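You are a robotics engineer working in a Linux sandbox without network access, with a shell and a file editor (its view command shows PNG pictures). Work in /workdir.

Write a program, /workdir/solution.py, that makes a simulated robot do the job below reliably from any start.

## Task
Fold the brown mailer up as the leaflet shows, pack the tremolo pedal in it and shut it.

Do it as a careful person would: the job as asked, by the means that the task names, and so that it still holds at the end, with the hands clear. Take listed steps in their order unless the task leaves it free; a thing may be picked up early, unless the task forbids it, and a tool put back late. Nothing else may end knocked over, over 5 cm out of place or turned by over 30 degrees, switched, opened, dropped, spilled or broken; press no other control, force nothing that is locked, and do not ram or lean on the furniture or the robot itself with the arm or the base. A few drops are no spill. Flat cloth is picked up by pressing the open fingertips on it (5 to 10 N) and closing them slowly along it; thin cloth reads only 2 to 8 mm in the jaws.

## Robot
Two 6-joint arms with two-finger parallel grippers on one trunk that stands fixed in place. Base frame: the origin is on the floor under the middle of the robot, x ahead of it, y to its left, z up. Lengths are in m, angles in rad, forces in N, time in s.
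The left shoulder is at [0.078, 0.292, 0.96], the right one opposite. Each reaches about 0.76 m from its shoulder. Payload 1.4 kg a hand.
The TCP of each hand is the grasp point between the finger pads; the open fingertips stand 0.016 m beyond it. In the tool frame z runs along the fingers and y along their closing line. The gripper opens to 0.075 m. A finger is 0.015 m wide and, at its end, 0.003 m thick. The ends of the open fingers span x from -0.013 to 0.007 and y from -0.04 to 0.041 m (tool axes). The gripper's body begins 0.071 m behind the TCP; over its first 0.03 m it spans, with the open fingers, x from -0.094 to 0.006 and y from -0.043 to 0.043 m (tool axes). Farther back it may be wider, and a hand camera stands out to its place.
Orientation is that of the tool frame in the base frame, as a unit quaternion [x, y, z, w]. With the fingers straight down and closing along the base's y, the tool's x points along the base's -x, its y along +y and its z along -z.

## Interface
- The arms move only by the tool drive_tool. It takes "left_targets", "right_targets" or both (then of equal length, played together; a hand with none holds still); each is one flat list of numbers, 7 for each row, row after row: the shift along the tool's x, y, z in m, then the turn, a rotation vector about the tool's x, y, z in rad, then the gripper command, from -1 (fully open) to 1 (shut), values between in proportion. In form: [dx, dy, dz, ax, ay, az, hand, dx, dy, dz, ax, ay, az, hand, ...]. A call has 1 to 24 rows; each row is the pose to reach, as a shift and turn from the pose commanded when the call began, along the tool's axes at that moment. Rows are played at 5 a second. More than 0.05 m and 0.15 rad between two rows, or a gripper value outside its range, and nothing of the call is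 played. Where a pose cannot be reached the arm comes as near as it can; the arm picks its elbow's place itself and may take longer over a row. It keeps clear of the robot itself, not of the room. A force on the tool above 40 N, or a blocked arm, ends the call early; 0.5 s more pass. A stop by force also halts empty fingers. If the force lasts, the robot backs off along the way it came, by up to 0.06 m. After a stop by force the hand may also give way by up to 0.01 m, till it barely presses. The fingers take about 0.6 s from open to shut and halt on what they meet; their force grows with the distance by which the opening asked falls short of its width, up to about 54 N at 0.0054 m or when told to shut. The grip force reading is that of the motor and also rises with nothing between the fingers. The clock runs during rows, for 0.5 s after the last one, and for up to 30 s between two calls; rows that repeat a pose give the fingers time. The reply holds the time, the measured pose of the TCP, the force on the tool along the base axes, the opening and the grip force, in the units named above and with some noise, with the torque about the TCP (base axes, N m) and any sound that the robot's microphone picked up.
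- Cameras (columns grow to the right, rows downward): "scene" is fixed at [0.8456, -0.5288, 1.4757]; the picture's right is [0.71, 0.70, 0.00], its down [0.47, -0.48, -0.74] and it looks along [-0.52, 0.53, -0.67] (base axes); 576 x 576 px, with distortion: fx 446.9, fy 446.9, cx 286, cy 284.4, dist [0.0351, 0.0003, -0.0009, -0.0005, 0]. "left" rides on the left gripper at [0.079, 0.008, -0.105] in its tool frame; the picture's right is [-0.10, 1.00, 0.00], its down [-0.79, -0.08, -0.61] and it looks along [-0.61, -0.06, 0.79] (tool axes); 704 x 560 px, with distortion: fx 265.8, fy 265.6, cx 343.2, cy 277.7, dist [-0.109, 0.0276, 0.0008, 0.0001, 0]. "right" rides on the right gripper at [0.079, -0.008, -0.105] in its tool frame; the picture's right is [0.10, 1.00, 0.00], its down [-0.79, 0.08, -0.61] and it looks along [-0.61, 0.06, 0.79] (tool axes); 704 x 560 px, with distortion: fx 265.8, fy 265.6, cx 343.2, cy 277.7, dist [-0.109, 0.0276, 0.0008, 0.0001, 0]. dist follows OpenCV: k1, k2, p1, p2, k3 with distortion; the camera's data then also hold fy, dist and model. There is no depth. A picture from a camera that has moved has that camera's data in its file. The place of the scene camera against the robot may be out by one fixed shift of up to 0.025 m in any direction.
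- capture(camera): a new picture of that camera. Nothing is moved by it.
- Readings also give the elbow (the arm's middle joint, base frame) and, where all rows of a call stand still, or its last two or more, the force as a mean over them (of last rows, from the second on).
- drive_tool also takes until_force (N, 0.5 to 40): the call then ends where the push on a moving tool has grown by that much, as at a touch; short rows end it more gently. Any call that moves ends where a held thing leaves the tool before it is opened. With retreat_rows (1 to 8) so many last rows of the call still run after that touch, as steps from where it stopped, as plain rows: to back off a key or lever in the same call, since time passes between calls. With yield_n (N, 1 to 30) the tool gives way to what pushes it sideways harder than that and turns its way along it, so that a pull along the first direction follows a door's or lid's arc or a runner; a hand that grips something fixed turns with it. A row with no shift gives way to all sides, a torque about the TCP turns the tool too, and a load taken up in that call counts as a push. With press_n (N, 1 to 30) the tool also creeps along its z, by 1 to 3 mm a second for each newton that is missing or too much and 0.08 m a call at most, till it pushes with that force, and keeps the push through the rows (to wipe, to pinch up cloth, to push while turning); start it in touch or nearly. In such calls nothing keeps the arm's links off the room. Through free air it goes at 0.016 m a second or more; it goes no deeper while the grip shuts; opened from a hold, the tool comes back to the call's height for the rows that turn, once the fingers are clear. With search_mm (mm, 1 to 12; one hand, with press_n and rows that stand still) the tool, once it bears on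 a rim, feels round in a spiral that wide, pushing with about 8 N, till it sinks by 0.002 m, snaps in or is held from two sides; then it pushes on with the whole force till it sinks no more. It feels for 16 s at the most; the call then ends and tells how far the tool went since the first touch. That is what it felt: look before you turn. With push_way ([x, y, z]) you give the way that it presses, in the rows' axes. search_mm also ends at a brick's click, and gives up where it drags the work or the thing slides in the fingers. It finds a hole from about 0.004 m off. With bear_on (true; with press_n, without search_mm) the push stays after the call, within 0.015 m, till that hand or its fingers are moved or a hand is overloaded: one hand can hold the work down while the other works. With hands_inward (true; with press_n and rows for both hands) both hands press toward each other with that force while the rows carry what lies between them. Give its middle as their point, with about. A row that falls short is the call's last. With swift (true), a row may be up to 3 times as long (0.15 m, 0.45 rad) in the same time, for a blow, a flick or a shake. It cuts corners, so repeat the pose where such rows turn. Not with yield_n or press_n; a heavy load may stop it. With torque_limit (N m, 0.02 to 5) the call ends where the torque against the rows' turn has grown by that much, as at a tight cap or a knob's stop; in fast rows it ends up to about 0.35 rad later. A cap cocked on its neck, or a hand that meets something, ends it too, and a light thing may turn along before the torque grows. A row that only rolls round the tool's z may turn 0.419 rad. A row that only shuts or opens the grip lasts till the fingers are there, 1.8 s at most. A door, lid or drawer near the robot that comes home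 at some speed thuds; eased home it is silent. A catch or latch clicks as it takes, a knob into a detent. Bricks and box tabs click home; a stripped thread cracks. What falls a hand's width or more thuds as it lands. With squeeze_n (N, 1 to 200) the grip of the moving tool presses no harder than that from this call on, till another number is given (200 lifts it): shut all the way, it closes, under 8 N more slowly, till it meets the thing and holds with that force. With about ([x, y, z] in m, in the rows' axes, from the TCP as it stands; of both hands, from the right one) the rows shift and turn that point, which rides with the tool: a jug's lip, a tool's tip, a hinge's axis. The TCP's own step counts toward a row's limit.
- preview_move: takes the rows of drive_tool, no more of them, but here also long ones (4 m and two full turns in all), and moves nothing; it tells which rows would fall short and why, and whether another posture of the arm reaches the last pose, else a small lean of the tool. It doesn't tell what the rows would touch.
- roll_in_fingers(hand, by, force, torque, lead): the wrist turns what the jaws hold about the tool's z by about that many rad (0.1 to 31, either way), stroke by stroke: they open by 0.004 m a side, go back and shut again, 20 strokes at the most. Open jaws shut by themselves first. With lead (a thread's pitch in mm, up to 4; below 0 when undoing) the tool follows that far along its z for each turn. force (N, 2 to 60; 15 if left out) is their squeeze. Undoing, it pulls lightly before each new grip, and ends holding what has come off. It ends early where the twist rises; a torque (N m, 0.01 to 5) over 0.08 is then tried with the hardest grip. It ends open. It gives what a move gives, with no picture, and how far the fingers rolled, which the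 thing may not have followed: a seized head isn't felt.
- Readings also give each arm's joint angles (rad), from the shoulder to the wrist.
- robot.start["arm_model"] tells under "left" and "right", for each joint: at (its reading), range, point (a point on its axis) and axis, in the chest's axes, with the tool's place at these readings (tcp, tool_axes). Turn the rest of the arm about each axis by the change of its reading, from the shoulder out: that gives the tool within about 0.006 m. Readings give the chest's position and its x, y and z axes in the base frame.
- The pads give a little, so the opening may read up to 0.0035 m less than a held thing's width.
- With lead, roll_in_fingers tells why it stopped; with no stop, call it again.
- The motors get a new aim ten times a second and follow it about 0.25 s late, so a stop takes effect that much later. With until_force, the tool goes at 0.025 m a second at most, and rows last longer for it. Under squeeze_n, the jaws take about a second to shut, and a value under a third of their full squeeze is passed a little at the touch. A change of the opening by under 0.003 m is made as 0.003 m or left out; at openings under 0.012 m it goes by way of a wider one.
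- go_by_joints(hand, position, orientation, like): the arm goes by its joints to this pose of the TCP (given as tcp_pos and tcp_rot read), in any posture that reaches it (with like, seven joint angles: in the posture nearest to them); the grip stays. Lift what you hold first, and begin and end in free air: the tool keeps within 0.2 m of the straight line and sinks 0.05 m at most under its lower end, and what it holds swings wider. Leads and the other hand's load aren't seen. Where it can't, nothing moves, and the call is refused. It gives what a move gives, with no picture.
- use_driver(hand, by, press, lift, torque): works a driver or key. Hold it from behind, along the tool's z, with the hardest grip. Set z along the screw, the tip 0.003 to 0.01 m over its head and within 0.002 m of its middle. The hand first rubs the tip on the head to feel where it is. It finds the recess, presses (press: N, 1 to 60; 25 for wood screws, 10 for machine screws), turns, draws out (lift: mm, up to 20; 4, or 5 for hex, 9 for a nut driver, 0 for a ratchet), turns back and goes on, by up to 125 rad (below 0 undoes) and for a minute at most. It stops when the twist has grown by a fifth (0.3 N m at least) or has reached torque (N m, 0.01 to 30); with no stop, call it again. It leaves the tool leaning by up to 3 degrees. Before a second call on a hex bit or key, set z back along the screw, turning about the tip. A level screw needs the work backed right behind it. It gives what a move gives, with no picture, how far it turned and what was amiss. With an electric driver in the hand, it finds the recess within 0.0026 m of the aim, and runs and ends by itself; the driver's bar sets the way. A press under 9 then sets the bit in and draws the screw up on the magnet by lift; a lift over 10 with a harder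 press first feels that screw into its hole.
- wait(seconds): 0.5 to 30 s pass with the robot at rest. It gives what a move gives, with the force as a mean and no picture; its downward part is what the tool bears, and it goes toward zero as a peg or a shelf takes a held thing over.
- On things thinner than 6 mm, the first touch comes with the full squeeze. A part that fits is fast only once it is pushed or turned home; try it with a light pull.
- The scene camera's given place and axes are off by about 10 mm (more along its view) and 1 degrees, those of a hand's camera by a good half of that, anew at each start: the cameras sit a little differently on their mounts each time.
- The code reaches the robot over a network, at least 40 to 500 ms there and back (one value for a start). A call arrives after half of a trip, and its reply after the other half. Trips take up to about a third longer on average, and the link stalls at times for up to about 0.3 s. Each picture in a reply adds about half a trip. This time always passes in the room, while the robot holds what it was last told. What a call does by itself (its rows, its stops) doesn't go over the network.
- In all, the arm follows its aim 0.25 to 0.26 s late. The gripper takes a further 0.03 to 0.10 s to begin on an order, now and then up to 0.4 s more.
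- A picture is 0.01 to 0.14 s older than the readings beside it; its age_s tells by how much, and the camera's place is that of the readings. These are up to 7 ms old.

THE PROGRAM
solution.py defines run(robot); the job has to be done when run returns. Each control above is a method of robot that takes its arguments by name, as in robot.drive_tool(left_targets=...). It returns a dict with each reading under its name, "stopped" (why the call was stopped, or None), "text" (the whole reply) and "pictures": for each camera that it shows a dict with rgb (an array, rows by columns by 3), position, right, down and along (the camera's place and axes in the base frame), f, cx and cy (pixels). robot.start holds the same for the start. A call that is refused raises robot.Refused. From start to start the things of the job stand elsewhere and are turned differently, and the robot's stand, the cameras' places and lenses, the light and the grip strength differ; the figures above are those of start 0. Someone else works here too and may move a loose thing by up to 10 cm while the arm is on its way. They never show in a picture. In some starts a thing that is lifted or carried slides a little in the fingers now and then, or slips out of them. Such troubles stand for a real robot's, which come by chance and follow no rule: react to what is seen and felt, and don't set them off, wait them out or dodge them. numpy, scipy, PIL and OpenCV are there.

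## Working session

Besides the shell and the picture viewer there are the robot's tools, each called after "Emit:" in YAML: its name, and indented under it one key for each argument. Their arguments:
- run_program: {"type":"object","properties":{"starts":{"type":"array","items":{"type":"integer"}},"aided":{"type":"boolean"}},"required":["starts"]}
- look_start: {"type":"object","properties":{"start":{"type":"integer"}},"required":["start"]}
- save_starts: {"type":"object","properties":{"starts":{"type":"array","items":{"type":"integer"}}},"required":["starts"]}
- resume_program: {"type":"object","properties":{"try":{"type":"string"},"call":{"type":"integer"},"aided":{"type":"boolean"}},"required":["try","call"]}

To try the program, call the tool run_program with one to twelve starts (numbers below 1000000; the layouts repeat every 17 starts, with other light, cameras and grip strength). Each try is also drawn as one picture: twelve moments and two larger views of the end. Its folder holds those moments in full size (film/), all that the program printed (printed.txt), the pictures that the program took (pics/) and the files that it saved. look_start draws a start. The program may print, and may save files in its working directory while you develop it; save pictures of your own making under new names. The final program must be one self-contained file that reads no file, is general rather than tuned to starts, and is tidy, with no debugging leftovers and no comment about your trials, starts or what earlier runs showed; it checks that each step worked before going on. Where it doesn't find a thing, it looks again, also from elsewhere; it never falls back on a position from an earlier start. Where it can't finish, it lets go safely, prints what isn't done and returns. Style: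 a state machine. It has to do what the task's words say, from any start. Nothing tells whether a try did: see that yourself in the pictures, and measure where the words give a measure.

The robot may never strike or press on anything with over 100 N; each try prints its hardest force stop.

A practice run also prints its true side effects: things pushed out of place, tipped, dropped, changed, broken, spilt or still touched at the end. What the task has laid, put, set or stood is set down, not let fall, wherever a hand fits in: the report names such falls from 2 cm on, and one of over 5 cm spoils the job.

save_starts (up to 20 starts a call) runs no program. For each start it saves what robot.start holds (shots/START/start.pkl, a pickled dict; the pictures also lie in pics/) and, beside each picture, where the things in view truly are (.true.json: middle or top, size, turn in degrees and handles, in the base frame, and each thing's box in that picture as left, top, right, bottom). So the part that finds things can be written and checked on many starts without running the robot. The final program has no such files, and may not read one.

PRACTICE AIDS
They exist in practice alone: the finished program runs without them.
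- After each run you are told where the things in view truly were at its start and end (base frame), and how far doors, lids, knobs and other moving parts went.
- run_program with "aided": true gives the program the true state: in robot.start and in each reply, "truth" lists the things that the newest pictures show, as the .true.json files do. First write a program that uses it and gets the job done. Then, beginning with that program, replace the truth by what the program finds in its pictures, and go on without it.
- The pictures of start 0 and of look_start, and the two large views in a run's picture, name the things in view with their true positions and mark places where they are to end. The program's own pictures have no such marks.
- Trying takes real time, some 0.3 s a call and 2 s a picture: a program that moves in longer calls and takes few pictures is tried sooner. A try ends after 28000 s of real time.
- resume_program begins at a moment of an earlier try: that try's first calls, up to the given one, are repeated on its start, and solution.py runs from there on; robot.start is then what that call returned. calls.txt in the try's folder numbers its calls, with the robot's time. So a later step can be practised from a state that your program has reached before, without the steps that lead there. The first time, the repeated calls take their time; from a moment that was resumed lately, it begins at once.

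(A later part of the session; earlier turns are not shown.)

```bash
cd /workdir/dev; cat src/c_handling.py
```

```text
# ---------------------------------------------------------------- moving the pedal and the flat blank

GRIP = np.array([0, 0, 19])     # of the fingertips, in the pedal's frame
PACKING_LEANS = (32, 40, 22, 12)


def slant(R):
    """The way up and back along the fingers, for each mm of height."""
    return np.r_[-R[:2, 2] / max(-R[2, 2], 0.95), 1]


def in_the_way(pedal):
    """Whether the pedal lies where the mailer is folded."""
    corners = apply(state_pose(pedal), [(x, y, 0) for x in (-22, 22) for y in (-47, 47)])
    return corners[:, 0].min() < 555 or corners[:, 1].max() > -90


class Handling(Eyes):
    """Takes and sets down the pedal, and slides the flat blank."""

    def __init__(self, robot):
        super().__init__(robot)
        self.taken_from = None      # the pedal's frame and the hand's lean in it, while it is held

    def rest(self):
        """Take the hands to the sides of the mailer."""
        self.box = self.station()
        self.move([Way([0, -175, 115], tilt(12))], [Way([0, 175, 115], tilt(-12))], settle=1)
        if self.adrift:
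            self.reset_commands()

    def choose_grasp(self):
        """The pedal's frame, either way round, with the hand's lean along it and across it that suits the arm best."""
        def merit(grasp):
            frame, along, across = grasp
            R = tilt(along, across, 90)
            room = min(self.arms[RIGHT].room_at(frame @ pose(GRIP + height * slant(R), R)) for height in (0, 70))
            return min(room, 12) - 0.4 * abs(across) - 0.05 * abs(along - 32) - 3 * (along not in PACKING_LEANS)

        return max(((state_pose(self.pedal) @ pose(R=rz(flip)), along, across) for flip in (0, 180)
                    for along in (*PACKING_LEANS, 48, 0) for across in (0, -10, 10, -18, 18)), key=merit)

    def take_pedal(self):
        """Pick the pedal up by its long sides; tells whether it is held in a way that suits the box."""
        self.side = RIGHT
        for _ in range(4):
            self.box, along, across = self.choose_grasp()
            R, seen = tilt(along, across, 90), state_pose(self.pedal)
            self.move([Way(GRIP + 70 * slant(R), R, 72)], settle=1)
            if not self.spot_pedal():
                raise Hitch("the pedal is no longer where it was seen")
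            if near(seen, state_pose(self.pedal), 12, 12):
                break
        else:
            raise Hitch("the pedal does not lie still")
        self.box = state_pose(self.pedal) @ inverse(seen) @ self.box
        self.move([Way(GRIP + 45 * slant(R), R)])
        self.move([Way(GRIP)], step=6, until_force=15)
        self.move([Way(width=0), Way(), Way()])
        self.taken_from = self.box, along
        self.carry([Way(GRIP + [0, 0, 18], force=[0, 0, 1.5])], step=10)
        return along in PACKING_LEANS and not across

    def carry(self, ways, **options):
        self.move(ways, carrying=True, **options)
        if not 38 < self.work.opening < 49:
            self.taken_from = None
            raise Hitch("the pedal is not in the hand")

    def put_pedal(self, frame, along):
        self.box, R = frame, tilt(along, 0, 90)
        self.carry([Way(GRIP + [0, 0, 18], R)], step=18)
        self.carry([Way(GRIP, force=[0, 0, -1])], step=6, settle=1)
        self.taken_from, self.pedal = None, pose_state(frame)
        self.move([Way(width=68, force=[0, 0, 0]), Way(), Way(), Way(GRIP + 70 * slant(R))], step=15)

    def park_pedal(self, picture):
        """Set the held pedal on bare table beside the work, with its length toward the right shoulder."""
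        footprint = [(x, y, 0) for x in range(-45, 46, 10) for y in range(-60, 61, 10)]

        def cost(frame):
            pixels = picture.project(apply(frame, footprint))
            taken = (picture.sample(MAILER, pixels) > -0.5) & (picture.sample(PEDAL, pixels) < 0)
            return 600 * taken.mean() + np.hypot(frame[0, 3] - 620, frame[1, 3] + 175)

        frame = min((flat_pose(x, y, -78) for x in (610, 620, 630) for y in range(-205, -124, 10)), key=cost)
        self.put_pedal(frame, max(self.taken_from[1], 32))

    def slide_blank(self):
        """Press on the flat blank with both hands, and slide it toward the place where it is folded."""
        start = self.box
        shift, turn = (FLAT_PLACE - start)[:2, 3], heading(inverse(start) @ FLAT_PLACE)
        part = 1 if abs(turn) < 45 else 0.5
        count = int(part * (np.linalg.norm(shift) + 3 * abs(turn)) / 25) + 2
        path = [flat_pose(*(start[:2, 3] + t * shift), heading(start) + t * turn) for t in np.linspace(0, part, count)]

        def options(side):
            """Tracks of points to press on, with the hand's lean and the room that the arm has."""
            for u, v in ((25, 115), (30, 162), (25, 50), (75, 100), (150, 50)):
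                track = np.array([apply(inverse(TABLE) @ frame, [u, side * v, CARD]) for frame in path])
                x, y, _ = track.T
                space = min(x.min() - 220, 520 - x.max(), 800 - (x + y).max()) / 3
                for R in (tilt(-side * 8, 0, -side * 70), tilt(-side * 22, -12, -side * 90)):
                    yield track, R, min(space, *(self.arms[side].room_at(TABLE @ pose(p, R))
                                                 for p in (track[0] + [0, 0, 70], track[count // 2], track[-1])))

        def merit(pair):
            (right, _, right_room), (left, _, left_room) = pair
            return (min(right_room, 20) + min(left_room, 20) + min((left - right)[:, 1].min() - 180, 0) / 3
                    + np.linalg.norm(left[0] - right[0]) / 100)

        tracks, leans, _ = zip(*max(product(options(RIGHT), options(LEFT)), key=merit))
        self.box, self.side, self.mailer = TABLE, RIGHT, {**self.mailer, **pose_state(path[-1])}
        arms, press = (self.work, self.hold), np.array([0, 0, -11])
        self.move(*[[Way(track[0] + [0, 0, 45], R, 0)] for track, R in zip(tracks, leans)])
        self.move(*[[Way(track[0] + [0, 0, 6]), Way(track[0], force=0.6 * press)] for track in tracks], step=15, settle=1)
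        tracks = [track - [0, 0, arm.lag()[2]] for track, arm in zip(tracks, arms)]
        drags = [2 * (track[1] - track[0]) / max(np.linalg.norm(track[1] - track[0]), 4) for track in tracks]
        for k in (0, 0, *range(1, count), -1, -1):
            self.move(*[[Way(track[k], force=press + drag * bool(k))] for track, drag in zip(tracks, drags)],
                      step=12, settle=1)
            tracks = [track - [0, 0, 2 * (arm.felt[2] < 6.5)] for track, arm in zip(tracks, arms)]
            drags = [np.clip(drag + 0.2 * arm.lag(), [-6, -6, 0], [6, 6, 0]) for drag, arm in zip(drags, arms)]
        self.move(*[[Way(force=0.7 * press), Way(force=[0, 0, 0]), Way(track[-1] + [0, 0, 70])] for track in tracks], step=15)
```

```bash
cd /workdir/dev; cat src/d_folding.py
```

```text
# ---------------------------------------------------------------- folding

FOLD_PLACE = {RIGHT: flat_pose(400, 78, 8), LEFT: flat_pose(420, 20, 0)}    # where each side is best reached


def on_wall(end, angle, v, radius=45.0, off=3.0):
    """A point beside the outer face of the front (end -1) or the back (end 1) wall."""
    a = np.radians(angle)
    return np.array([end * (WALL_U + radius * np.cos(a) + off * np.sin(a)), v,
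                     CARD / 2 + radius * np.sin(a) - off * np.cos(a)])


def square_to_wall(end, angle, push, along=0.0):
    """A force that folds that wall, with a part toward its crease."""
    a = np.radians(angle)
    return [-end * (push * np.sin(a) + along * np.cos(a)), 0, push * np.cos(a) - along * np.sin(a)]


def under_lid(angle, push=2.8, v=-56, radius=84, along=0):
    """The fingertips behind the lid, folding the back wall by it; the hand leans so that it clears wing and table."""
    out, back, turn = (np.interp(angle, (12, 24, 36, 48, 60, 90, 136), leans) for leans in
                       ((62, 70, 68, 60, 54, 54, 54), (-5, 0, 4, 8, 12, 12, -12), (-18, -14, -10, -6, 0, 0, 0)))
    return Way(on_wall(1, angle, v, radius, 5), tilt(out, back, 0, turn), 0, square_to_wall(1, angle, push, along))


def beside_lid(angle):
    return Way(on_wall(1, angle, -135, 84, 5), tilt(50, -8, turn=-38), 0)


def straddle(lid, lean, tuck, push, along, depth=28.0):
    """One fingertip on the lid, at that depth from the tuck's crease; the other holds the tuck at its angle."""
    a, off = np.radians([lid, lid - lean])
    out, normal = np.array([-np.sin(a), 0, np.cos(a)]), np.array([np.cos(a), 0, np.sin(a)])
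    width = 44 if tuck is None else depth * (np.sin(off) + np.cos(off) * np.tan(np.radians(180 - tuck) - off)) + 3
    return Way([WALL_U, -22, HEIGHT + CARD / 2] + (LID_END - WALL_END - depth) * out + 2 * normal,
               ry(-lean) @ tilt(30 - lean / 5, 0, 90), width, -push * normal - along * out, finger=-1)


def require(condition, complaint):
    if not condition:
        raise Hitch(complaint)


class Folding(Handling):
    """The strokes that fold the card. One hand works, the other holds the mailer down."""

    def __init__(self, robot):
        super().__init__(robot)
        self.packed = False

    def press(self, u, v, R, force):
        self.move(hold=[Way([u, v, 0] + min(80, self.where(self.hold)[2]) * slant(R), R, 0), Way([u, v, CARD + 3]),
                        Way(force=[0, 0, -force])], step=15)

    def let_go(self, height=80):
        T = self.to_box(self.hold.row.goal)
        self.move(hold=[Way(force=[0, 0, 0]), Way(T[:3, 3] + height * slant(T[:3, :3]))])

    def hold_front(self, force=15):
        """Pinch the front wall, which sets it upright; by it, slide the box to its place and press it down."""
        if not self.hold.row.force.any():
            lean, z, width = (45, 42, 26) if self.packed else (41, 35, 44)
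            R, p = tilt(-lean, 0, -90), np.array([-WALL_U, 34, z])
            self.move(hold=[Way(p + (110 - z) * slant(R), R, width)])
            self.move(hold=[Way(p)], step=12)
            self.move(hold=[Way(width=0), Way(), Way(), Way(force=[0, 0, -force])])
            require(1 < self.hold.opening < 6, "the front wall is not between the fingers")
            self.mailer["front"] = 90
            self.look()
        place = FOLD_PLACE[LEFT if self.locked else RIGHT]
        if not near(self.box, place, 22, 7):
            self.drag_box(place)
            self.look()
        if abs(self.hold.row.force[2] + force) > 1:
            self.move(hold=[Way(force=[0, 0, -force])])

    def release_front(self):
        if self.hold.row.force.any():
            self.move(hold=[Way(force=[0, 0, 0]), Way(width=22), Way()])
            self.let_go(60)

    def drag_box(self, target):
        """Slide the box by its pinched front wall, with the other hand beside it."""
        held, beside = (self.to_box(arm.row.goal) for arm in (self.hold, self.work))
        self.move(hold=[Way(force=[0, 0, -2])])
        self.box = target
        self.mailer.update(pose_state(target))
        self.move([Way(beside[:3, 3])], [Way(held[:3, 3], held[:3, :3])], step=10, turn=3, settle=1)

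    def get_under(self, place, direction=0):
        """Feel for a flat flap's edge, lift it by friction, and roll the fingertip's other corner under it."""
        frame, edge = rz(direction), np.r_[place, 0.0]

        def corner(inward, z, R=None, force=None):
            return Way(edge + frame @ [0, inward, z], R if R is None else frame @ R, 40,
                       force and frame @ force, finger=-1, x=-6)

        self.move([corner(-11, 30, tilt(8, 2, turn=8)), corner(-11, 7)])
        self.move([corner(-11, -5)], step=4, settle=1)
        table = self.where(self.work, -1, -6)[2] + 0.6
        z = table + 8
        self.move([corner(0, table, force=[0, 2, -6]), corner(0, table, force=[0, 5.5, -6]),
                   *[corner(0, table, force=[0, 5.5, -3])] * 3], step=4)
        edge += frame[:, 1] * np.clip((self.where(self.work, -1, -6) - edge) @ frame[:, 1] - 2, 0, 7)
        self.move([*[corner(0, table, force=[0, 5, -4])] * 2, corner(0, table, force=[0, 5, 0]), corner(0.5, z, force=[0, 5, 1]),
                   corner(1, z, tilt(10, -26, turn=8)), corner(1, z, tilt(28, -26), [0, 4.5, 1]),
                   corner(1, z, tilt(48, -25, turn=-3), [0, 3.5, 1])], step=4, turn=6)
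        return table

    def lift_wing(self):
        """Bend a wing up a little, which lets the fingers in under the lid."""
        def under(angle, force):
            a = np.radians(angle)
            return Way([142, -WING_V - 30 * np.cos(a), 2 + 30 * np.sin(a)], force=force, finger=-1)

        self.press(163, 25, tilt(-17, -27, 5), 19)
        table = self.get_under([137.5, -116.6], -32)
        self.move([Way([141, -104, table + 8], tilt(52, -22, turn=-15), force=[0, 2, 0], finger=-1),
                   under(35, [0, 2, 2]), under(58, [0, 2, 1]), Way(), Way(), under(25, [0, 0, 0]),
                   Way([138, -135, 14], finger=-1), Way([120, -160, 60])], step=6)
        self.let_go()

    def start_back(self):
        """Get under the lid by way of the wing, and start the back crease. The holder stays."""
        self.press(34, 42, tilt(-19, -18, -90), 18)
        self.move([Way([122, -140, 25], tilt(54, -8, turn=-42), 0)])
        self.move([Way([126, -128, 7]), Way([134, -100, 6]), Way([133, -84, 6], tilt(56, -8, turn=-30), force=[0, 0, 1.5]),
                   under_lid(12, 2.5, -78), under_lid(24, v=-70), under_lid(36, v=-64), under_lid(48, v=-62),
                   under_lid(60, v=-62), under_lid(74, v=-62)], step=8)
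        self.move([under_lid(48, 0.5, -62), under_lid(24, 0, -68), beside_lid(22), Way([90, -165, 70]),
                   Way([10, -190, 130], tilt(12))])

    def raise_back(self):
        """Fold lid and back wall over together, far enough that they spring back to upright. The holder stays."""
        back = self.mailer["back"]
        low = max(back - 14, 12)
        self.move([Way([90, -165, 70], tilt(50, -8, turn=-38), 0), beside_lid(low), under_lid(low, 0, -68)], step=15)
        self.let_go(12)
        self.press(-10, 42, tilt(-52, 0, 184, 39), 17)
        self.move([*[under_lid(angle, 2.8 * (angle > back), -68) for angle in np.arange(back, 66, 12)], under_lid(75, v=-62),
                   under_lid(90), under_lid(105), under_lid(120, 3.4, radius=72), under_lid(136, 3.8, radius=68, along=2.5)],
                  step=10)
        self.move(hold=[Way([-14, 46, 7], force=[0, 0, 1]), Way([-36, 84, 8]), Way([-36, 84, 3], force=[0, 0, -12])],
                  step=15)
        self.move([under_lid(144, 8, radius=68, along=3), under_lid(153, 12, radius=68, along=4)], step=8)
        self.call("wait", seconds=8)
        self.move([under_lid(135, 2, radius=70), under_lid(115, 1), under_lid(90, 0), under_lid(74, 0),
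                   Way([85, -150, 100], tilt(45, 0, turn=-20)), Way([10, -190, 130], tilt(12))])

    def lift_front(self):
        """Tip the blank back by its lid, pinch the front wall as it rises, and fold it up against the table."""
        back, tipped = self.mailer["back"], np.array([-4, 0, 0.7 * self.mailer["front"]])

        def on_lid(angle):
            return Way(on_wall(1, angle, 15, 180, -4))

        def pinch(angle, shift=0, width=None, force=None, radius=42):
            return Way(on_wall(-1, angle, -42, radius, 0) + shift, ry(max(angle - 90, -39)) @ tilt(40, 0, 90), width, force)

        self.move(work=[Way([-60, -150, 110], tilt(30, 0, 90)), pinch(50, tipped, 36, radius=85)],
                  hold=[Way([-10, 110, 180], tilt(-20, -15, -90), 0), on_lid(back + 12)])
        self.move(hold=[on_lid(min(back - 21, 55))], step=8, settle=1)
        self.move([pinch(45, tipped), pinch(45, tipped, 12), Way()], step=8)
        self.move(hold=[on_lid(back + 12), Way([-10, 130, 180])], step=12)
        self.move([pinch(45, tipped, 0), Way(), Way(), pinch(48, [-4, 0, 0], force=[0, 0, -7])], step=8)
        require(1 < self.work.opening < 9, "the front wall was missed")
        self.move([pinch(angle) for angle in (60, 75, 90, 103)], step=8)
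        self.move([pinch(85), pinch(62, force=[0, 0, -1])], step=8)
        self.box = FOLD_PLACE[RIGHT] @ pose([-12, 0, 0])
        self.mailer.update(pose_state(FOLD_PLACE[RIGHT]))
        self.move([pinch(60), pinch(58, force=[0, 0, 0]), pinch(58, width=36), pinch(58, radius=85),
                   Way([-70, -120, 100])], step=8, turn=3)

    def raise_front(self):
        """Fold the front wall over, far enough that it springs back to upright."""
        def under(angle, push=4.8, R=None, along=0):
            return Way(on_wall(-1, angle, -37, 49, 4), R, None, square_to_wall(-1, angle, push, along))

        self.move(hold=[Way([0, 70, 100], tilt(-19, -18, -90))])
        self.press(32, 42, tilt(-19, -18, -90), 18)
        front = min(self.mailer["front"], 48)
        edge = on_wall(-1, front, -42, HEIGHT + 9, 6)
        self.move([Way([edge[0] - 8, -75, 90], tilt(50, 0, 130, -56), 0)])
        self.move([Way(edge + [-8, -3, 25]), Way(edge - [0, 0, 5]), under(max(front - 18, 9), 0), under(30, 0)],
                  [Way(R=tilt(-19, -4, -90))], step=10)
        self.move([under(45, 0, tilt(54, 0, 140, -58)), under(60, 3), under(75, R=tilt(60, 0, 145, -54)), under(90),
                   under(105, R=tilt(60, 0, 155, -44)), under(120), under(128, along=2)], step=7)
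        self.move(hold=[Way(force=[0, 0, -12])])
        self.move([under(144, 6, tilt(60, 0, 160, -38), along=3), under(150, 8, along=4)], step=4)
        self.call("wait", seconds=8)
        self.move([under(135, 2), under(115, 1), under(90, 0), under(72, 0), Way([-85, -60, 80])])
        self.move(hold=[Way(R=tilt(-15, -17, -90))])
        self.let_go()

    def flatten_wing(self):
        """Push the wing that served to lift the lid back out of the hand's way."""
        self.move([Way([-5, -150, 110], tilt(55, 0, 0, -14), 0)])
        self.move([Way([-5, -106, 110]), Way([40, -108, 110]), Way([66, -100, 110]), Way(), Way(),
                   Way([30, -112, 110]), Way([0, -160, 100])], step=12)

    def fold_ear(self, end):
        def round_crease(angle, R=None, radius=30, z=18):
            a = np.radians(angle)
            return Way([end * (WALL_U + 1 - radius * np.sin(a)), -EAR_V - radius * np.cos(a), z], R)

        behind = end * (WALL_U + 28 + 36 / np.tan(np.radians(self.mailer["back" if end > 0 else "front"])))
        if end > 0:
            first, last = tilt(55, -6, 0, -8), tilt(58, -8, 0, -18)
            self.move([Way([0, -160, 70], first, 0), Way([behind - 8, -140, 30])])
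        else:
            first, last = tilt(38, -22, 90), tilt(38, -4, 90)
            self.move([Way([0, -150, 80], first, 0), Way([behind, -140, 60])])
        self.move([Way([behind, -108, 20]), round_crease(-25), round_crease(5), round_crease(30), round_crease(50, first, 32),
                   round_crease(75, last, 33), round_crease(100, radius=33)], step=8, settle=1)
        self.move([round_crease(70), round_crease(40, None, 50, 30), Way([0, -150, 60])])

    def set_ears(self):
        """Spread both ears nearly flat against their walls, so that they spring back to a right angle."""
        self.move([Way([0, -140, 40], tilt(38, 0, 90), 44)])
        self.move([Way([0, -118, 14]), Way([0, -90, 14]), Way([0, -75, 14], width=50), Way([0, -64, 13], width=60),
                   Way([0, -59, 12], width=68), Way([0, -57, 12], width=75)], step=8, settle=12)
        self.move([Way([0, -62, 14], width=50), Way([0, -85, 14], width=40), Way([0, -120, 20]), Way([0, -170, 90])], step=10)

    def raise_side(self):
        """Pinch the inner wall and break all three creases of the side by it."""
        def on_inner(outer, inner, back=-28, **rest):
            a, b = np.radians([outer, inner])
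            reach = OUTER_V + HEIGHT * np.cos(a) + 38 * np.cos(b)
            return Way([-12, -reach, CARD / 2 + HEIGHT * np.sin(a) + 38 * np.sin(b)], tilt(min(60, 90 - inner), back), **rest)

        table = self.get_under([-12, -SIDE_END])
        self.move([Way([-12, 16 - SIDE_END, table + 9], force=[0, 1, 0], finger=-1, x=-6)], step=4)
        self.move([on_inner(3, 25, -25, force=[0, 0, 0], finger=-1), Way(width=0, finger=-1), Way(), Way(), Way()], step=8)
        require(1 < self.work.opening < 6, "the side was missed")
        self.move([on_inner(2, 30, -25, force=[0, 7, 0]), on_inner(2, 45), on_inner(2, 65), on_inner(2, 78)], step=8)
        self.move([on_inner(0, inner, force=[0, -4, -4.5]) for inner in (82, 100, 112)], step=8)
        self.move([on_inner(outer, inner, force=[0, 0, 0]) for outer, inner in ((15, 108), (35, 105), (60, 105))], step=8)
        self.move([on_inner(33, 90), Way(width=30), Way([-12, -140, 115]), Way([-12, -185, 110], tilt(20, -28))])

    def square_back(self):
        """Push the lid forward, so that the back wall stands upright for the side to lock."""
        behind = WALL_U + 20 + 152 / np.tan(np.radians(self.mailer["back"] - 5))
        self.move([Way([20, -180, 150], tilt(55, 0, 0, -14), 0), Way([behind, -135, 155]), Way([behind, -52, 152])])
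        self.move([Way([90, -52, 160]), Way([42, -52, 165]), Way(), Way()], step=10)
        self.move([Way([75, -54, 168]), Way([75, -135, 170]), Way([0, -215, 110], tilt(45, -20))], step=15)

    def roll_side(self):
        """Roll the side over the ears."""
        def inner(v, z, lean, width):
            return Way([-3, v, z], tilt(lean, -32), width, finger=1)

        self.move([Way([-3, -185, 40], tilt(55, -32), 0), Way([-3, -150, 14]), Way([-3, -125, 15]), Way([-3, -100, 28]),
                   Way([-3, -85, 32], force=[0, 2, 0]), Way(), Way([-3, -150, 35], force=[0, 0, 0])], step=12)
        self.move([inner(-150, 78, 62, 58), inner(-110, 78, 62, 58), inner(-88, 78, 62, 58), inner(-66, 74, 56, 52),
                   inner(-52, 67, 44, 49), inner(-44, 58, 33, 49), inner(-41, 45, 15, 46), inner(-44, 30, 3, 41),
                   inner(-51, 20, 0, 34)], step=9)
        self.move([inner(-60, 14, 0, 25), inner(-68, 14, 0, 17)], step=8)

    def seat_side(self):
        """With the fingers astride the rolled side, squeeze it together, then stroke it down lightly till its tab clicks."""
        astride = Way([-3, -80.3, 20])
        self.move([Way(width=17), astride, Way(width=0), Way(), Way()])
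        for squeeze in (7, 12, 7, 16):
            self.move([Way(width=14, force=[0, 0, 0]), astride])
            self.move([Way(width=0), *[Way()] * 6], squeeze_n=squeeze)
            for z, push in ((15, 8), (11, 14), (8, 20)):
                done = self.clicked
                self.move([Way([-3, -80.3, z], force=[0, 0, -push])], step=3, settle=1)
                if done or self.work.felt[2] > 26:
                    break
            self.move([Way(force=[0, 0, -2])])
            if self.clicked:
                break
        self.move([Way(width=26, force=[0, 0, 0]), Way([-20, -80, 75]), Way([-20, -170, 110], tilt(0, -32))], squeeze_n=200)

    def lower_pedal(self):
        """Carry the held pedal over the side wall and set it on the box's floor, with the wrist leant clear of the lid."""
        self.box, R, floor = state_pose(self.mailer), tilt(self.taken_from[1], -6, 90), np.array([2, 0, 22])
        self.carry([Way([-6, -190, 42], R)], step=18)
        self.carry([Way([-6, -150, 105]), Way([-6, 0, 105])], step=18)
        self.carry([Way([-2, 0, 60]), Way(floor, force=[0, 0, -1])], step=8, settle=1)
        self.taken_from, self.pedal = None, pose_state(self.box)
        self.move([Way(width=51, force=[0, 0, 0]), Way(), Way(), Way(floor + 80 * slant(R))], step=10)

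    def fold_wing(self):
        """Push a wing round from behind, so far that it springs back to a right angle. The lid gives a little."""
        def behind(angle, R=None, push=3.5, radius=40, give=0):
            a = np.radians(angle)
            normal = np.array([np.cos(a), -np.sin(a), 0])
            return Way([WALL_U - give - radius * np.sin(a), -WING_V - radius * np.cos(a), 109] + 4 * normal,
                       R, None, -push * normal)

        self.move([Way([20, -175, 125], tilt(62, 0, 90, -5), 0), Way([68, -150, 115]), behind(-30, push=0, radius=38)])
        self.move([behind(0, push=0, radius=38), behind(30, radius=38, give=5), behind(60, give=4),
                   behind(90, tilt(64, 0, 100, -20)), behind(120), behind(135, tilt(66, 0, 115, -34), radius=38)], step=8)
        followed = self.work.follows()
        self.move([behind(160, radius=36), behind(190, push=4, radius=36), *[Way()] * 4, behind(140, push=0),
                   behind(105, push=0), behind(75, push=0), Way([-15, -135, 120], tilt(45, 0, 70, -15)),
                   Way([-22, -110, 118], tilt(10))], step=12)
        return followed

    def bend_tuck(self):
        """Pinch the tuck flap and start its crease."""
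        def pinch(angle, width=None, radius=28, v=-40, back=0):
            a = np.radians(angle)
            return Way([WALL_U + back - radius * np.sin(a), v, LID_END - WALL_U + CARD / 2 + radius * np.cos(a)],
                       ry(-angle) @ tilt(42, 0, 90), width)

        self.move([Way([30, -120, 225], tilt(42, 0, 90), 40), pinch(0, radius=70, v=-75), pinch(0)], step=15)
        self.move([pinch(0, 0), Way(), Way()])
        require(1 < self.work.opening < 6, "the tuck flap was missed")
        self.move([pinch(25), pinch(50, back=5), pinch(72, back=18)], step=8)
        require(self.work.opening > 1, "the tuck flap slipped out")
        self.move([pinch(45), pinch(45, 30), pinch(42, radius=72, v=-60)], step=10)

    def fold_tuck(self):
        """Fold the tuck flap down, and keep it so with the fingers astride the lid's edge."""
        corner = np.array([WALL_U, -22, LID_END - WALL_U + CARD / 2])

        def on_edge(angle, push):
            a = np.radians(angle)
            return Way(corner + [18 - 52 * np.sin(a), 0, 1 + 52 * np.cos(a)], ry(-70) @ tilt(36, 0, 90), 20,
                       [0, 0, -push], finger=1)

        def on_face(angle, lean, width):
            a = np.radians(angle)
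            out, normal = np.array([-np.sin(a), 0, np.cos(a)]), np.array([np.cos(a), 0, np.sin(a)])
            return Way(corner + 38 * out + 3 * normal, ry(-lean) @ tilt(30, 0, 90), width, -5 * normal, finger=1)

        self.move([Way(corner + [-25, -15, 65], ry(-60) @ tilt(36, 0, 90), 20, finger=1), on_edge(25, 0), on_edge(40, 0)], step=15)
        self.move([on_edge(55, 2), on_edge(70, 4), on_edge(85, 4.5), on_face(100, 55, 30), on_face(112, 30, 45),
                   on_face(120, 5, 46), straddle(0, 0, 126, 0, 5)], step=8)

    def brace_front(self):
        """Set the closed fingers against the outside of the front wall, so that the box cannot slide forward."""
        self.release_front()
        self.move(hold=[Way([-60, 45, 82], tilt(-52, 0, -50, 35), 0), Way([-62, 25, 70], tilt(-60, 0, -15, 68)),
                        Way([-62, 15, 48])])
        self.move(hold=[Way([-56, 14, 39]), Way([-49, 14, 38], force=[1.5, 0, 0])], step=8)

    def close_lid(self):
        """Swing the lid down with the tuck held in, and press it home."""
        self.brace_front()
        try:
            for ways in ([straddle(3, 0, 126, 1, 3), straddle(20, 12, 125, 3, 3), straddle(40, 22, 122, 3.5, 3)],
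                         [straddle(56, 32, 117, 3.5, 2), straddle(66, 26, 110, 4, 1)],
                         [straddle(73, 0, None, 4, 0), straddle(82, -8, None, 4, 0), straddle(90, -8, None, 8, 0)]):
                self.move(ways, step=8)
                require(self.work.follows(), "the lid does not follow")
            self.move([straddle(90, -8, None, 14, 0)], step=8, settle=15)
            self.move([Way(force=[0, 0, 0])])
        finally:
            T = self.to_box(self.work.row.goal)
            self.move([Way(width=60, force=[0, 0, 0]), Way(T[:3, 3] - 70 * T[:3, 2])], step=15)
            self.move(hold=[Way([-62, 20, 50], force=[0, 0, 0]), Way([-62, 110, 95], tilt(-45, 0, -10, 45))])

    def press_lid(self):
        """Press a nearly shut lid down at its front edge, and keep it so while its crease sets."""
        self.move([Way([-32, -120, 115], tilt(20, 0, 90), 0), Way([-32, 0, 115])])
        self.move([Way([-32, 0, HEIGHT + CARD], force=[0, 0, -2]), Way(force=[0, 0, -12])], step=8)
        self.call("wait", seconds=15)
        self.move([Way(force=[0, 0, 0]), Way([-32, -20, 115])], step=15)
```

```bash
cd /workdir/dev; cat src/e_job.py; cat src/b_teyes.py
```

```text
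# ---------------------------------------------------------------- the state machine

class Job(Folding):
    """One method for each state. It does its step, checks the outcome, and raises Hitch if that is wrong."""

    def survey(self):
        self.calibrate(VIEWS[0:1] + VIEWS[3:6:2] + VIEWS[8:])

    def full_survey(self):
        self.calibrate(VIEWS)

    def clear_pedal(self):
        picture = self.find_pedal()
        if in_the_way(self.pedal):
            self.take_pedal()
            self.park_pedal(picture)
            self.find_pedal()
            require(not in_the_way(self.pedal), "the pedal still lies in the way")

    def place_blank(self):
        self.look()
        for slides in range(11):
            if near(self.box, FLAT_PLACE, 6 + slides, 2 + 0.3 * slides):
                return
            self.slide_blank()
            self.rest()
            self.look()
        raise Hitch("the blank would not slide into place")

    def measure(self):
        self.calibrate(VIEWS)
        require(near(self.box, FLAT_PLACE, 20, 6), "the blank is not in its place")

    def open_way(self):
        wing = "wing", self.side
        if self.mailer["back"] < 15:
            require(near(self.box, FLAT_PLACE, 20, 6), "the blank is not in its place")
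        if self.mailer[wing] < 15 and self.mailer["back"] < 15:
            self.expected = {wing: 27}
            self.lift_wing()
            self.look()
            require(self.mailer[wing] > 15, "the wing did not come up")

    def back_wall(self):
        if self.mailer["back"] < 22:
            self.expected = {"back": 32, ("wing", self.side): 28}
            self.start_back()
            self.look()
            require(self.mailer["back"] >= 22, "the lid did not come up")
        for _ in range(3):
            if self.mailer["back"] < 68:
                self.expected = {"back": 88, ("back ear", LEFT): -15, ("back ear", RIGHT): -15}
                self.raise_back()
                self.look()
        self.move(hold=[Way(force=[0, 0, 0]), Way([-30, 110, 60])])
        self.rest()
        self.look()
        require(self.mailer["back"] >= 62, "the back wall did not stay up")

    def start_front_wall(self):
        if self.mailer["front"] < 17:
            self.expected = {"front": 54, "back": min(self.mailer["back"], 74)}
            self.lift_front()
            self.rest()
            self.look()
            require(self.mailer["front"] >= 17, "the front wall did not come up")

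    def front_wall(self):
        if self.mailer["front"] < 74:
            self.expected = {"front": 85, ("front ear", LEFT): -12, ("front ear", RIGHT): -12}
            self.raise_front()
            self.take_view((-30, -160, 110), tilt(40, 0, 90))
            self.look()
            require(self.mailer["front"] >= 74, "the front wall did not stay up")

    def ears(self):
        self.hold_front()
        if self.mailer["wing", self.side] > 12:
            self.expected = {("wing", self.side): -4}
            self.flatten_wing()
            self.look()
        ears = dict.fromkeys((("front ear", self.side), ("back ear", self.side)), 91)
        self.expected = {**ears, "back": self.mailer["back"] - 8 * (not self.locked)}
        self.fold_ear(-1)
        self.fold_ear(1)
        self.set_ears()
        self.look()
        require(min(self.mailer[ear] for ear in ears) > 10, "an ear still sticks out")
        self.mailer.update(ears)

    def side_up(self):
        outer, top, inner = ((key, self.side) for key in ("outer", "top", "inner"))
        if self.mailer[outer] + self.mailer[top] < 30:
            self.hold_front(22)
            self.expected = {outer: 35, top: 36, inner: 18}
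            self.raise_side()
            self.look()
            require(self.mailer[outer] + self.mailer[top] >= 30, "the side did not come up")

    def side_locked(self):
        outer, top, inner = ((key, self.side) for key in ("outer", "top", "inner"))
        self.hold_front()
        stands = self.mailer[outer] > 80 and self.mailer[top] + self.mailer[inner] > 160
        if self.mailer["back"] < 84 and not stands:
            self.expected = {"back": 88}
            self.square_back()
            self.look()
        self.expected, self.clicked = {outer: 90, top: 85, inner: 95}, False
        if stands:
            self.move([Way([-20, -150, 110], tilt(0, -32), 30), Way([-20, -80, 85]), Way([-3, -80, 30])], step=15)
        else:
            self.roll_side()
        self.seat_side()
        require(self.clicked or stands, "the side did not click home")
        locked = {**self.expected, "front": 90, "back": 89, ("front ear", self.side): 90, ("back ear", self.side): 90}
        self.mailer.update(locked)
        self.locked.update(locked)
        self.expected = {}

    def change_hands(self):
        self.look()
        self.hold_front()
        self.release_front()
        self.move([Way([-20, -170, 115], tilt(38, 0, 90))], [Way([-30, 165, 110])], settle=1)
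        self.look()

    def free_box(self):
        self.release_front()
        self.rest()
        self.look()

    def pack_pedal(self):
        if not self.pedal_in_box():
            picture = self.find_pedal()
            if not self.take_pedal():
                self.park_pedal(picture)
                require(self.take_pedal(), "the pedal cannot be taken in a way that suits the box")
            self.lower_pedal()
            require(self.pedal_in_box(), "the pedal is not in the box")
        self.packed = True
        self.look()

    def wing(self):
        self.hold_front()
        self.expected = {("wing", self.side): 90}
        followed = self.fold_wing()
        self.look()
        require(followed and self.mailer["wing", self.side] > 70, "the wing did not stay in")

    def tuck(self):
        if self.mailer["tuck"] < 25:
            self.hold_front()
            self.expected = {"tuck": 40}
            self.bend_tuck()
            self.mailer["tuck"] = 40

    def lid(self):
        if self.lid_down():
            self.expected = {"lid": 90, "tuck": 90}
            self.press_lid()
        else:
            require(self.mailer["lid"] < 25, "the lid stands half open")
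            self.hold_front()
            self.expected = {"lid": 90, "tuck": 90}
            self.fold_tuck()
            self.close_lid()
        self.rest()
        self.look()
        require(self.lid_down() and not self.lid_ajar(), "the lid did not stay shut")
        self.rest()

    def lid_down(self):
        """Whether the lid is most of the way down, with its tuck flap inside the front wall."""
        return self.mailer["lid"] > 62 and self.mailer["lid"] + self.mailer["tuck"] > 157

    def withdraw(self):
        """Set down what is held, and draw both hands out of the mailer."""
        held, self.taken_from = self.taken_from, None
        if held and self.arms[RIGHT].opening > 38:
            self.side = RIGHT
            self.put_pedal(*held)
        self.box = self.station()
        for self.side in sorted((LEFT, RIGHT), key=lambda side: self.arms[side].row.force[2], reverse=True):
            T = self.to_box(self.work.row.goal)
            u, v, z = T[:3, 3] - np.clip(90 - T[2, 3], 0, 60) * T[:3, 2]
            self.move([Way(force=[0, 0, 0])], squeeze_n=200)
            width = max(self.work.row.width, (self.work.opening + 19) * (1 < self.work.opening < 36))
            self.move([Way(width=width), Way(), Way([u, v, z]), Way([np.clip(u, -60, 100), min(v, -175), max(z, 115)])],
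                      step=15)
        self.rest()

    def recover(self):
        """Get the hands clear and see how the mailer stands; tells whether that worked."""
        for _ in range(3):
            with suppress(Hitch, self.robot.Refused):
                self.withdraw()
                if self.calibrated:
                    self.look_around()
                return True
        return False


# Each state: the side that works in it, its method, the state that follows it, and the one after a hitch.
STATES = {
    "survey": (RIGHT, "survey", "clear pedal", "full survey"),
    "full survey": (RIGHT, "full_survey", "clear pedal", "full survey"),
    "clear pedal": (RIGHT, "clear_pedal", "place blank", "clear pedal"),
    "place blank": (RIGHT, "place_blank", "measure", "place blank"),
    "measure": (RIGHT, "measure", "open way", "place blank"),
    "open way": (LEFT, "open_way", "back wall", "place blank"),
    "back wall": (LEFT, "back_wall", "start front wall", "open way"),
    "start front wall": (RIGHT, "start_front_wall", "front wall", "start front wall"),
    "front wall": (RIGHT, "front_wall", "right ears", "start front wall"),
    "right ears": (RIGHT, "ears", "right side up", "right ears"),
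    "right side up": (RIGHT, "side_up", "right side locked", "right side up"),
    "right side locked": (RIGHT, "side_locked", "change hands", "right side up"),
    "change hands": (RIGHT, "change_hands", "left ears", "change hands"),
    "left ears": (LEFT, "ears", "left side up", "left ears"),
    "left side up": (LEFT, "side_up", "left side locked", "left side up"),
    "left side locked": (LEFT, "side_locked", "free box", "left side up"),
    "free box": (LEFT, "free_box", "pack pedal", "free box"),
    "pack pedal": (RIGHT, "pack_pedal", "left wing", "pack pedal"),
    "left wing": (LEFT, "wing", "free box again", "left wing"),
    "free box again": (LEFT, "free_box", "right wing", "free box again"),
    "right wing": (RIGHT, "wing", "tuck", "right wing"),
    "tuck": (RIGHT, "tuck", "lid", "tuck"),
    "lid": (RIGHT, "lid", None, "lid"),
}
TRIES = 4


def run(robot):
    job, state, hitches = Job(robot), "survey", Counter()
    while state:
        job.side, method, following, again = STATES[state]
        try:
            getattr(job, method)()
            state = following
        except (Hitch, robot.Refused) as hitch:
            print(f"{state}: {hitch}")
            hitches[state] += 1
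            if not job.recover() or hitches[state] == TRIES:
                print("Not done:", ", ".join(list(STATES)[list(STATES).index(state):]))
                return
            state = again
    print("The mailer is folded, packed and shut.")
# ---------------------------------------------------------------- keeping track of the mailer and the pedal

TABLE = flat_pose(0, 0, 0)
FLAT_PLACE = flat_pose(390, 55, 9)     # where both hands reach all parts of the flat blank
VIEWS = [((0, -170, 130), tilt(15)), ((-10, -135, 95), tilt(52)), ((-50, -135, 100), tilt(30, -32, 20)),
         ((-50, -130, 100), tilt(5, -25, 70)), ((-30, -135, 95), tilt(38, -10, 100, -15)),
         ((-20, -140, 110), tilt(42, 0, 145, -40)), ((50, -135, 115), tilt(12, -5, 130)),
         ((20, -135, 120), tilt(10, 0, 80)), ((30, -140, 110), tilt(35, 8, 25))]
LOOKOUTS = [((0, -175, 115), tilt(12)), ((-30, -170, 120), tilt(38, 0, 90)), ((0, -200, 200), tilt(15, -10))]
PEDAL_VIEWS = [(500, -140, 190), (430, -230, 170), (520, -230, 190), (450, -60, 240)]
PLACE_SPREAD = {"x": 8, "y": 8, "turn": 3}


def gap(A, B):
    """How far two frames on the table are apart, in mm and in degrees."""
    T = inverse(A) @ B
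    return np.hypot(*T[:2, 3]), abs(heading(T))


def near(A, B, distance, turn):
    return np.all(np.array(gap(A, B)) < (distance, turn))


def best_of(sightings):
    return max(sightings, key=lambda sighting: sighting.hits * sighting.share)


class Eyes(Body):
    """Calibrates arms and cameras on the flat blank, and keeps track of the mailer and the pedal."""

    def __init__(self, robot):
        super().__init__(robot)
        self.scene_place = camera_place(robot.start["pictures"]["scene"])
        self.given = [arm.mount for arm in self.arms.values()] + [self.scene_place]
        self.mailer = {**pose_state(FLAT_PLACE), **dict.fromkeys(CREASES, 0.0)}
        self.locked = set()     # creases that can't move any more
        self.expected = {}      # the angles of those that have been worked on since the last look, if all went well
        self.calibrated = False
        self.pedal = {"x": 540, "y": -100, "turn": 0}

    def picture(self, arm=None, play=(1.0, 0.25)):
        """A picture by that hand's camera, or else by the scene camera."""
        name = arm.name if arm else "scene"
        data = self.call("capture", camera=name)["pictures"][name]
        return Picture(data, arm.true_tool(arm.q) @ arm.mount if arm else self.scene_place, play,
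                       [part for each in self.arms.values() for part in each.parts()])

    def take_view(self, p, R):
        """Take the working hand to this pose, and the other to its mirror image."""
        flip = np.diag([1, -1, 1])
        self.move([Way(p, R, 0)], [Way(flip @ p, flip @ R @ flip, 0)], step=35, turn=7.5, settle=2)

    def register(self, picture, state):
        """Find the flat blank in one picture, and the camera's place against it."""
        def refine(guess):
            guess = climb(merit_of([picture], MAILER, guess), guess, {"x": 16, "y": 16, "turn": 6})
            return fit([picture], MAILER, guess, {})

        sighting = refine(state)
        if not sighting.good(120, 0.8):
            sighting = best_of([sighting, *map(refine, sweep([picture], MAILER, state, 195, range(0, 360, 15))[:4])])
        return sighting if sighting.good(100, 0.75) else None

    def calibrate(self, views):
        """Look at the flat blank from several poses, and work out how arms and cameras differ from their readings."""
        self.box, self.side = FLAT_PLACE, RIGHT
        seen = []
        for p, R in views:
            self.take_view(p, R)
            for arm in [*self.arms.values(), None][:3 if all(view[0] for view in seen) else 2]:
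                sighting = self.register(self.picture(arm, (15, 3)), self.mailer)
                if sighting:
                    self.mailer = sighting.state
                    noise = sighting.covariance + np.diag(np.repeat([0.6, 0.003], 3) ** 2)
                    seen.append((arm, arm and arm.q, inverse(state_pose(sighting.state)) @ sighting.places[0],
                                 np.linalg.inv(np.linalg.cholesky(noise))))
        if min(sum(view[0] is arm for view in seen) for arm in self.arms.values()) < 0.6 * len(views):
            raise Hitch("the flat mailer was not seen well enough")
        self.adjust(seen)

    def adjust(self, seen):
        """Fit the corrections of arms and cameras, and the blank's place, to these views of it."""
        arm_scales = np.r_[[0.04] * 6, 0, 0.001, 0.003, 0.005, 0.005, 0.002, 3, 3, 3, 6, 6, 12, 0.01, 0.01, 0.01]
        scales = np.r_[arm_scales, arm_scales, 15, 15, 20, 0.02, 0.02, 0.02, 200, 200, 50]
        start, loads = self.mailer, [arm and arm.weight_torques(q) for arm, q, _, _ in seen]

        def misfits(x):
            x = x * scales
            for arm, mount, own in zip(self.arms.values(), self.given, x[:42].reshape(2, -1)):
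                arm.offset, arm.sag, arm.stand, arm.mount = own[:6], own[6:12], pose(own[12:15]), nudged(mount, own[15:])
            self.scene_place = nudged(self.given[2], x[42:48])
            self.mailer = {**start, **{key: start[key] + change for key, change in zip(PLACE_SPREAD, x[48:])}}
            result = []
            for (arm, q, place, weight), load in zip(seen, loads):
                camera = arm.true_tool(q, load) @ arm.mount if arm else self.scene_place
                T = inverse(state_pose(self.mailer) @ place) @ camera
                result.append(weight @ np.r_[T[:3, 3], rotation_vector(T[:3, :3])])
            return np.array(result)

        def softened(x):
            misfit = misfits(x)
            return np.r_[(misfit / (1 + np.sum(misfit ** 2, 1, keepdims=True) / 20) ** 0.25).ravel(), x]

        misfit = np.linalg.norm(misfits(least_squares(softened, np.zeros(len(scales)), max_nfev=6).x), axis=1)
        for arm in self.arms.values():
            arm.stay()
        self.box = state_pose(self.mailer)
        if np.mean(misfit > 7) > 0.12:
            raise Hitch("the views of the mailer don't agree")
        self.calibrated = True

    def look(self):
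        """Measure the mailer's place and creases."""
        before, expected = self.mailer, self.expected
        guesses = [{**before, **{key: before[key] + part * (angle - before[key]) for key, angle in expected.items()}}
                   for part in ((1, 0.5, 0) if expected else (1,))]

        def measure(guesses):
            merit = merit_of(pictures, MAILER, guesses[0])
            states = [climb(merit, guess, {**PLACE_SPREAD, **dict.fromkeys(expected, 12)}) for guess in guesses]
            state = max(states, key=lambda state: merit(state) + 0.006 * (state is states[0])
                        - 2e-4 * sum(abs(state[key] - angle) for key, angle in expected.items()))
            return fit(pictures, MAILER, state, {**PLACE_SPREAD, **{key: 8 if key in expected else 2.5
                                                                    for key in CREASES if key not in self.locked}})

        eyes = [*(arm for arm in self.arms.values() if not arm.row.force.any()), None]
        pictures = [self.picture(arm) for arm in eyes[:2]]
        sighting = measure(guesses)
        if not sighting.good(100, 0.8):
            pictures += [self.picture(arm) for arm in eyes[2:]]
            sighting = measure(guesses + [state for guess in guesses
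                                          for state in sweep(pictures, MAILER, guess, 135, range(-90, 91, 15))[:2]])
        if not sighting.good(80, 0.6):
            raise Hitch("the mailer was not found")
        self.mailer, self.box, self.expected = sighting.state, state_pose(sighting.state), {}

    def station(self):
        """The mailer's frame, or the place that is meant for it if it lies far from there."""
        frame = state_pose(self.mailer)
        return frame if near(frame, FLAT_PLACE, 80, 20) else FLAT_PLACE

    def look_around(self):
        """Look for the mailer with both hands, from one place after another."""
        for p, R in LOOKOUTS:
            self.box = self.station()
            self.take_view(p, R)
            with suppress(Hitch):
                return self.look()
        raise Hitch("the mailer was not found")

    def spot_pedal(self):
        """A picture by the right hand's camera if it shows the pedal on the table, whose place is then noted."""
        pictures = [self.picture(self.arms[RIGHT], (2.0, 0.4))]
        merit = merit_of(pictures, PEDAL, self.pedal)
        sightings = [fit(pictures, PEDAL, climb(merit, guess, {"x": 8, "y": 8, "turn": 10}), PLACE_SPREAD)
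                     for guess in (self.pedal, *sweep(pictures, PEDAL, self.pedal, 240, range(0, 180, 20))[:4])]
        states = [sighting.state for sighting in sightings
                  if sighting.good(40, 0.5) and merit_of(pictures, PEDAL, sighting.state)(sighting.state) > 0.2]
        if states:
            found, turn = max(states, key=merit), self.pedal["turn"]
            self.pedal = {**found, "turn": turn + (found["turn"] - turn + 90) % 180 - 90}
            return pictures[0]

    def find_pedal(self):
        """Look for the pedal from one place after another; gives the picture that shows it."""
        self.box, self.side = TABLE, RIGHT
        for p in PEDAL_VIEWS:
            self.move([Way(p, tilt(5, -15), 0)], settle=1)
            picture = self.spot_pedal()
            if picture:
                return picture
        raise Hitch("the pedal was not found")

    def pedal_in_box(self):
        """Look into the box with the right hand's camera."""
        self.box, self.side = state_pose(self.mailer), RIGHT
        self.move([Way([-15, -75, 135], tilt(20, 0, 90))], settle=1)
        picture = self.picture(self.work)
        top = [(u, v, 35) for u in range(-36, 37, 4) for v in range(-70, 71, 4)]
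        seen = np.mean(picture.sample(PEDAL, picture.project(apply(self.box, top))) > 0.9)
        self.move([Way([-20, -170, 120], tilt(32, 0, 90))], settle=1)
        return seen > 0.14

    def lid_ajar(self):
        """Whether card shows just above the shut box. Both hands must see it: brown things may stand behind it."""
        self.take_view((-10, -155, 80), tilt(52))
        self.call("wait", seconds=4)
        rims = [MAILER.rim({**self.mailer, "lid": angle, "tuck": 90})[:1] for angle in (90, 82)]
        seen = []
        for picture in map(self.picture, self.arms.values()):
            shut, ajar = (MAILER.cover(picture, rim) for rim in rims)
            seen.append(picture.likeness(MAILER)[ajar > cv2.dilate(shut, np.ones((5, 5), np.uint8))].sum())
        return min(seen) > 0
```

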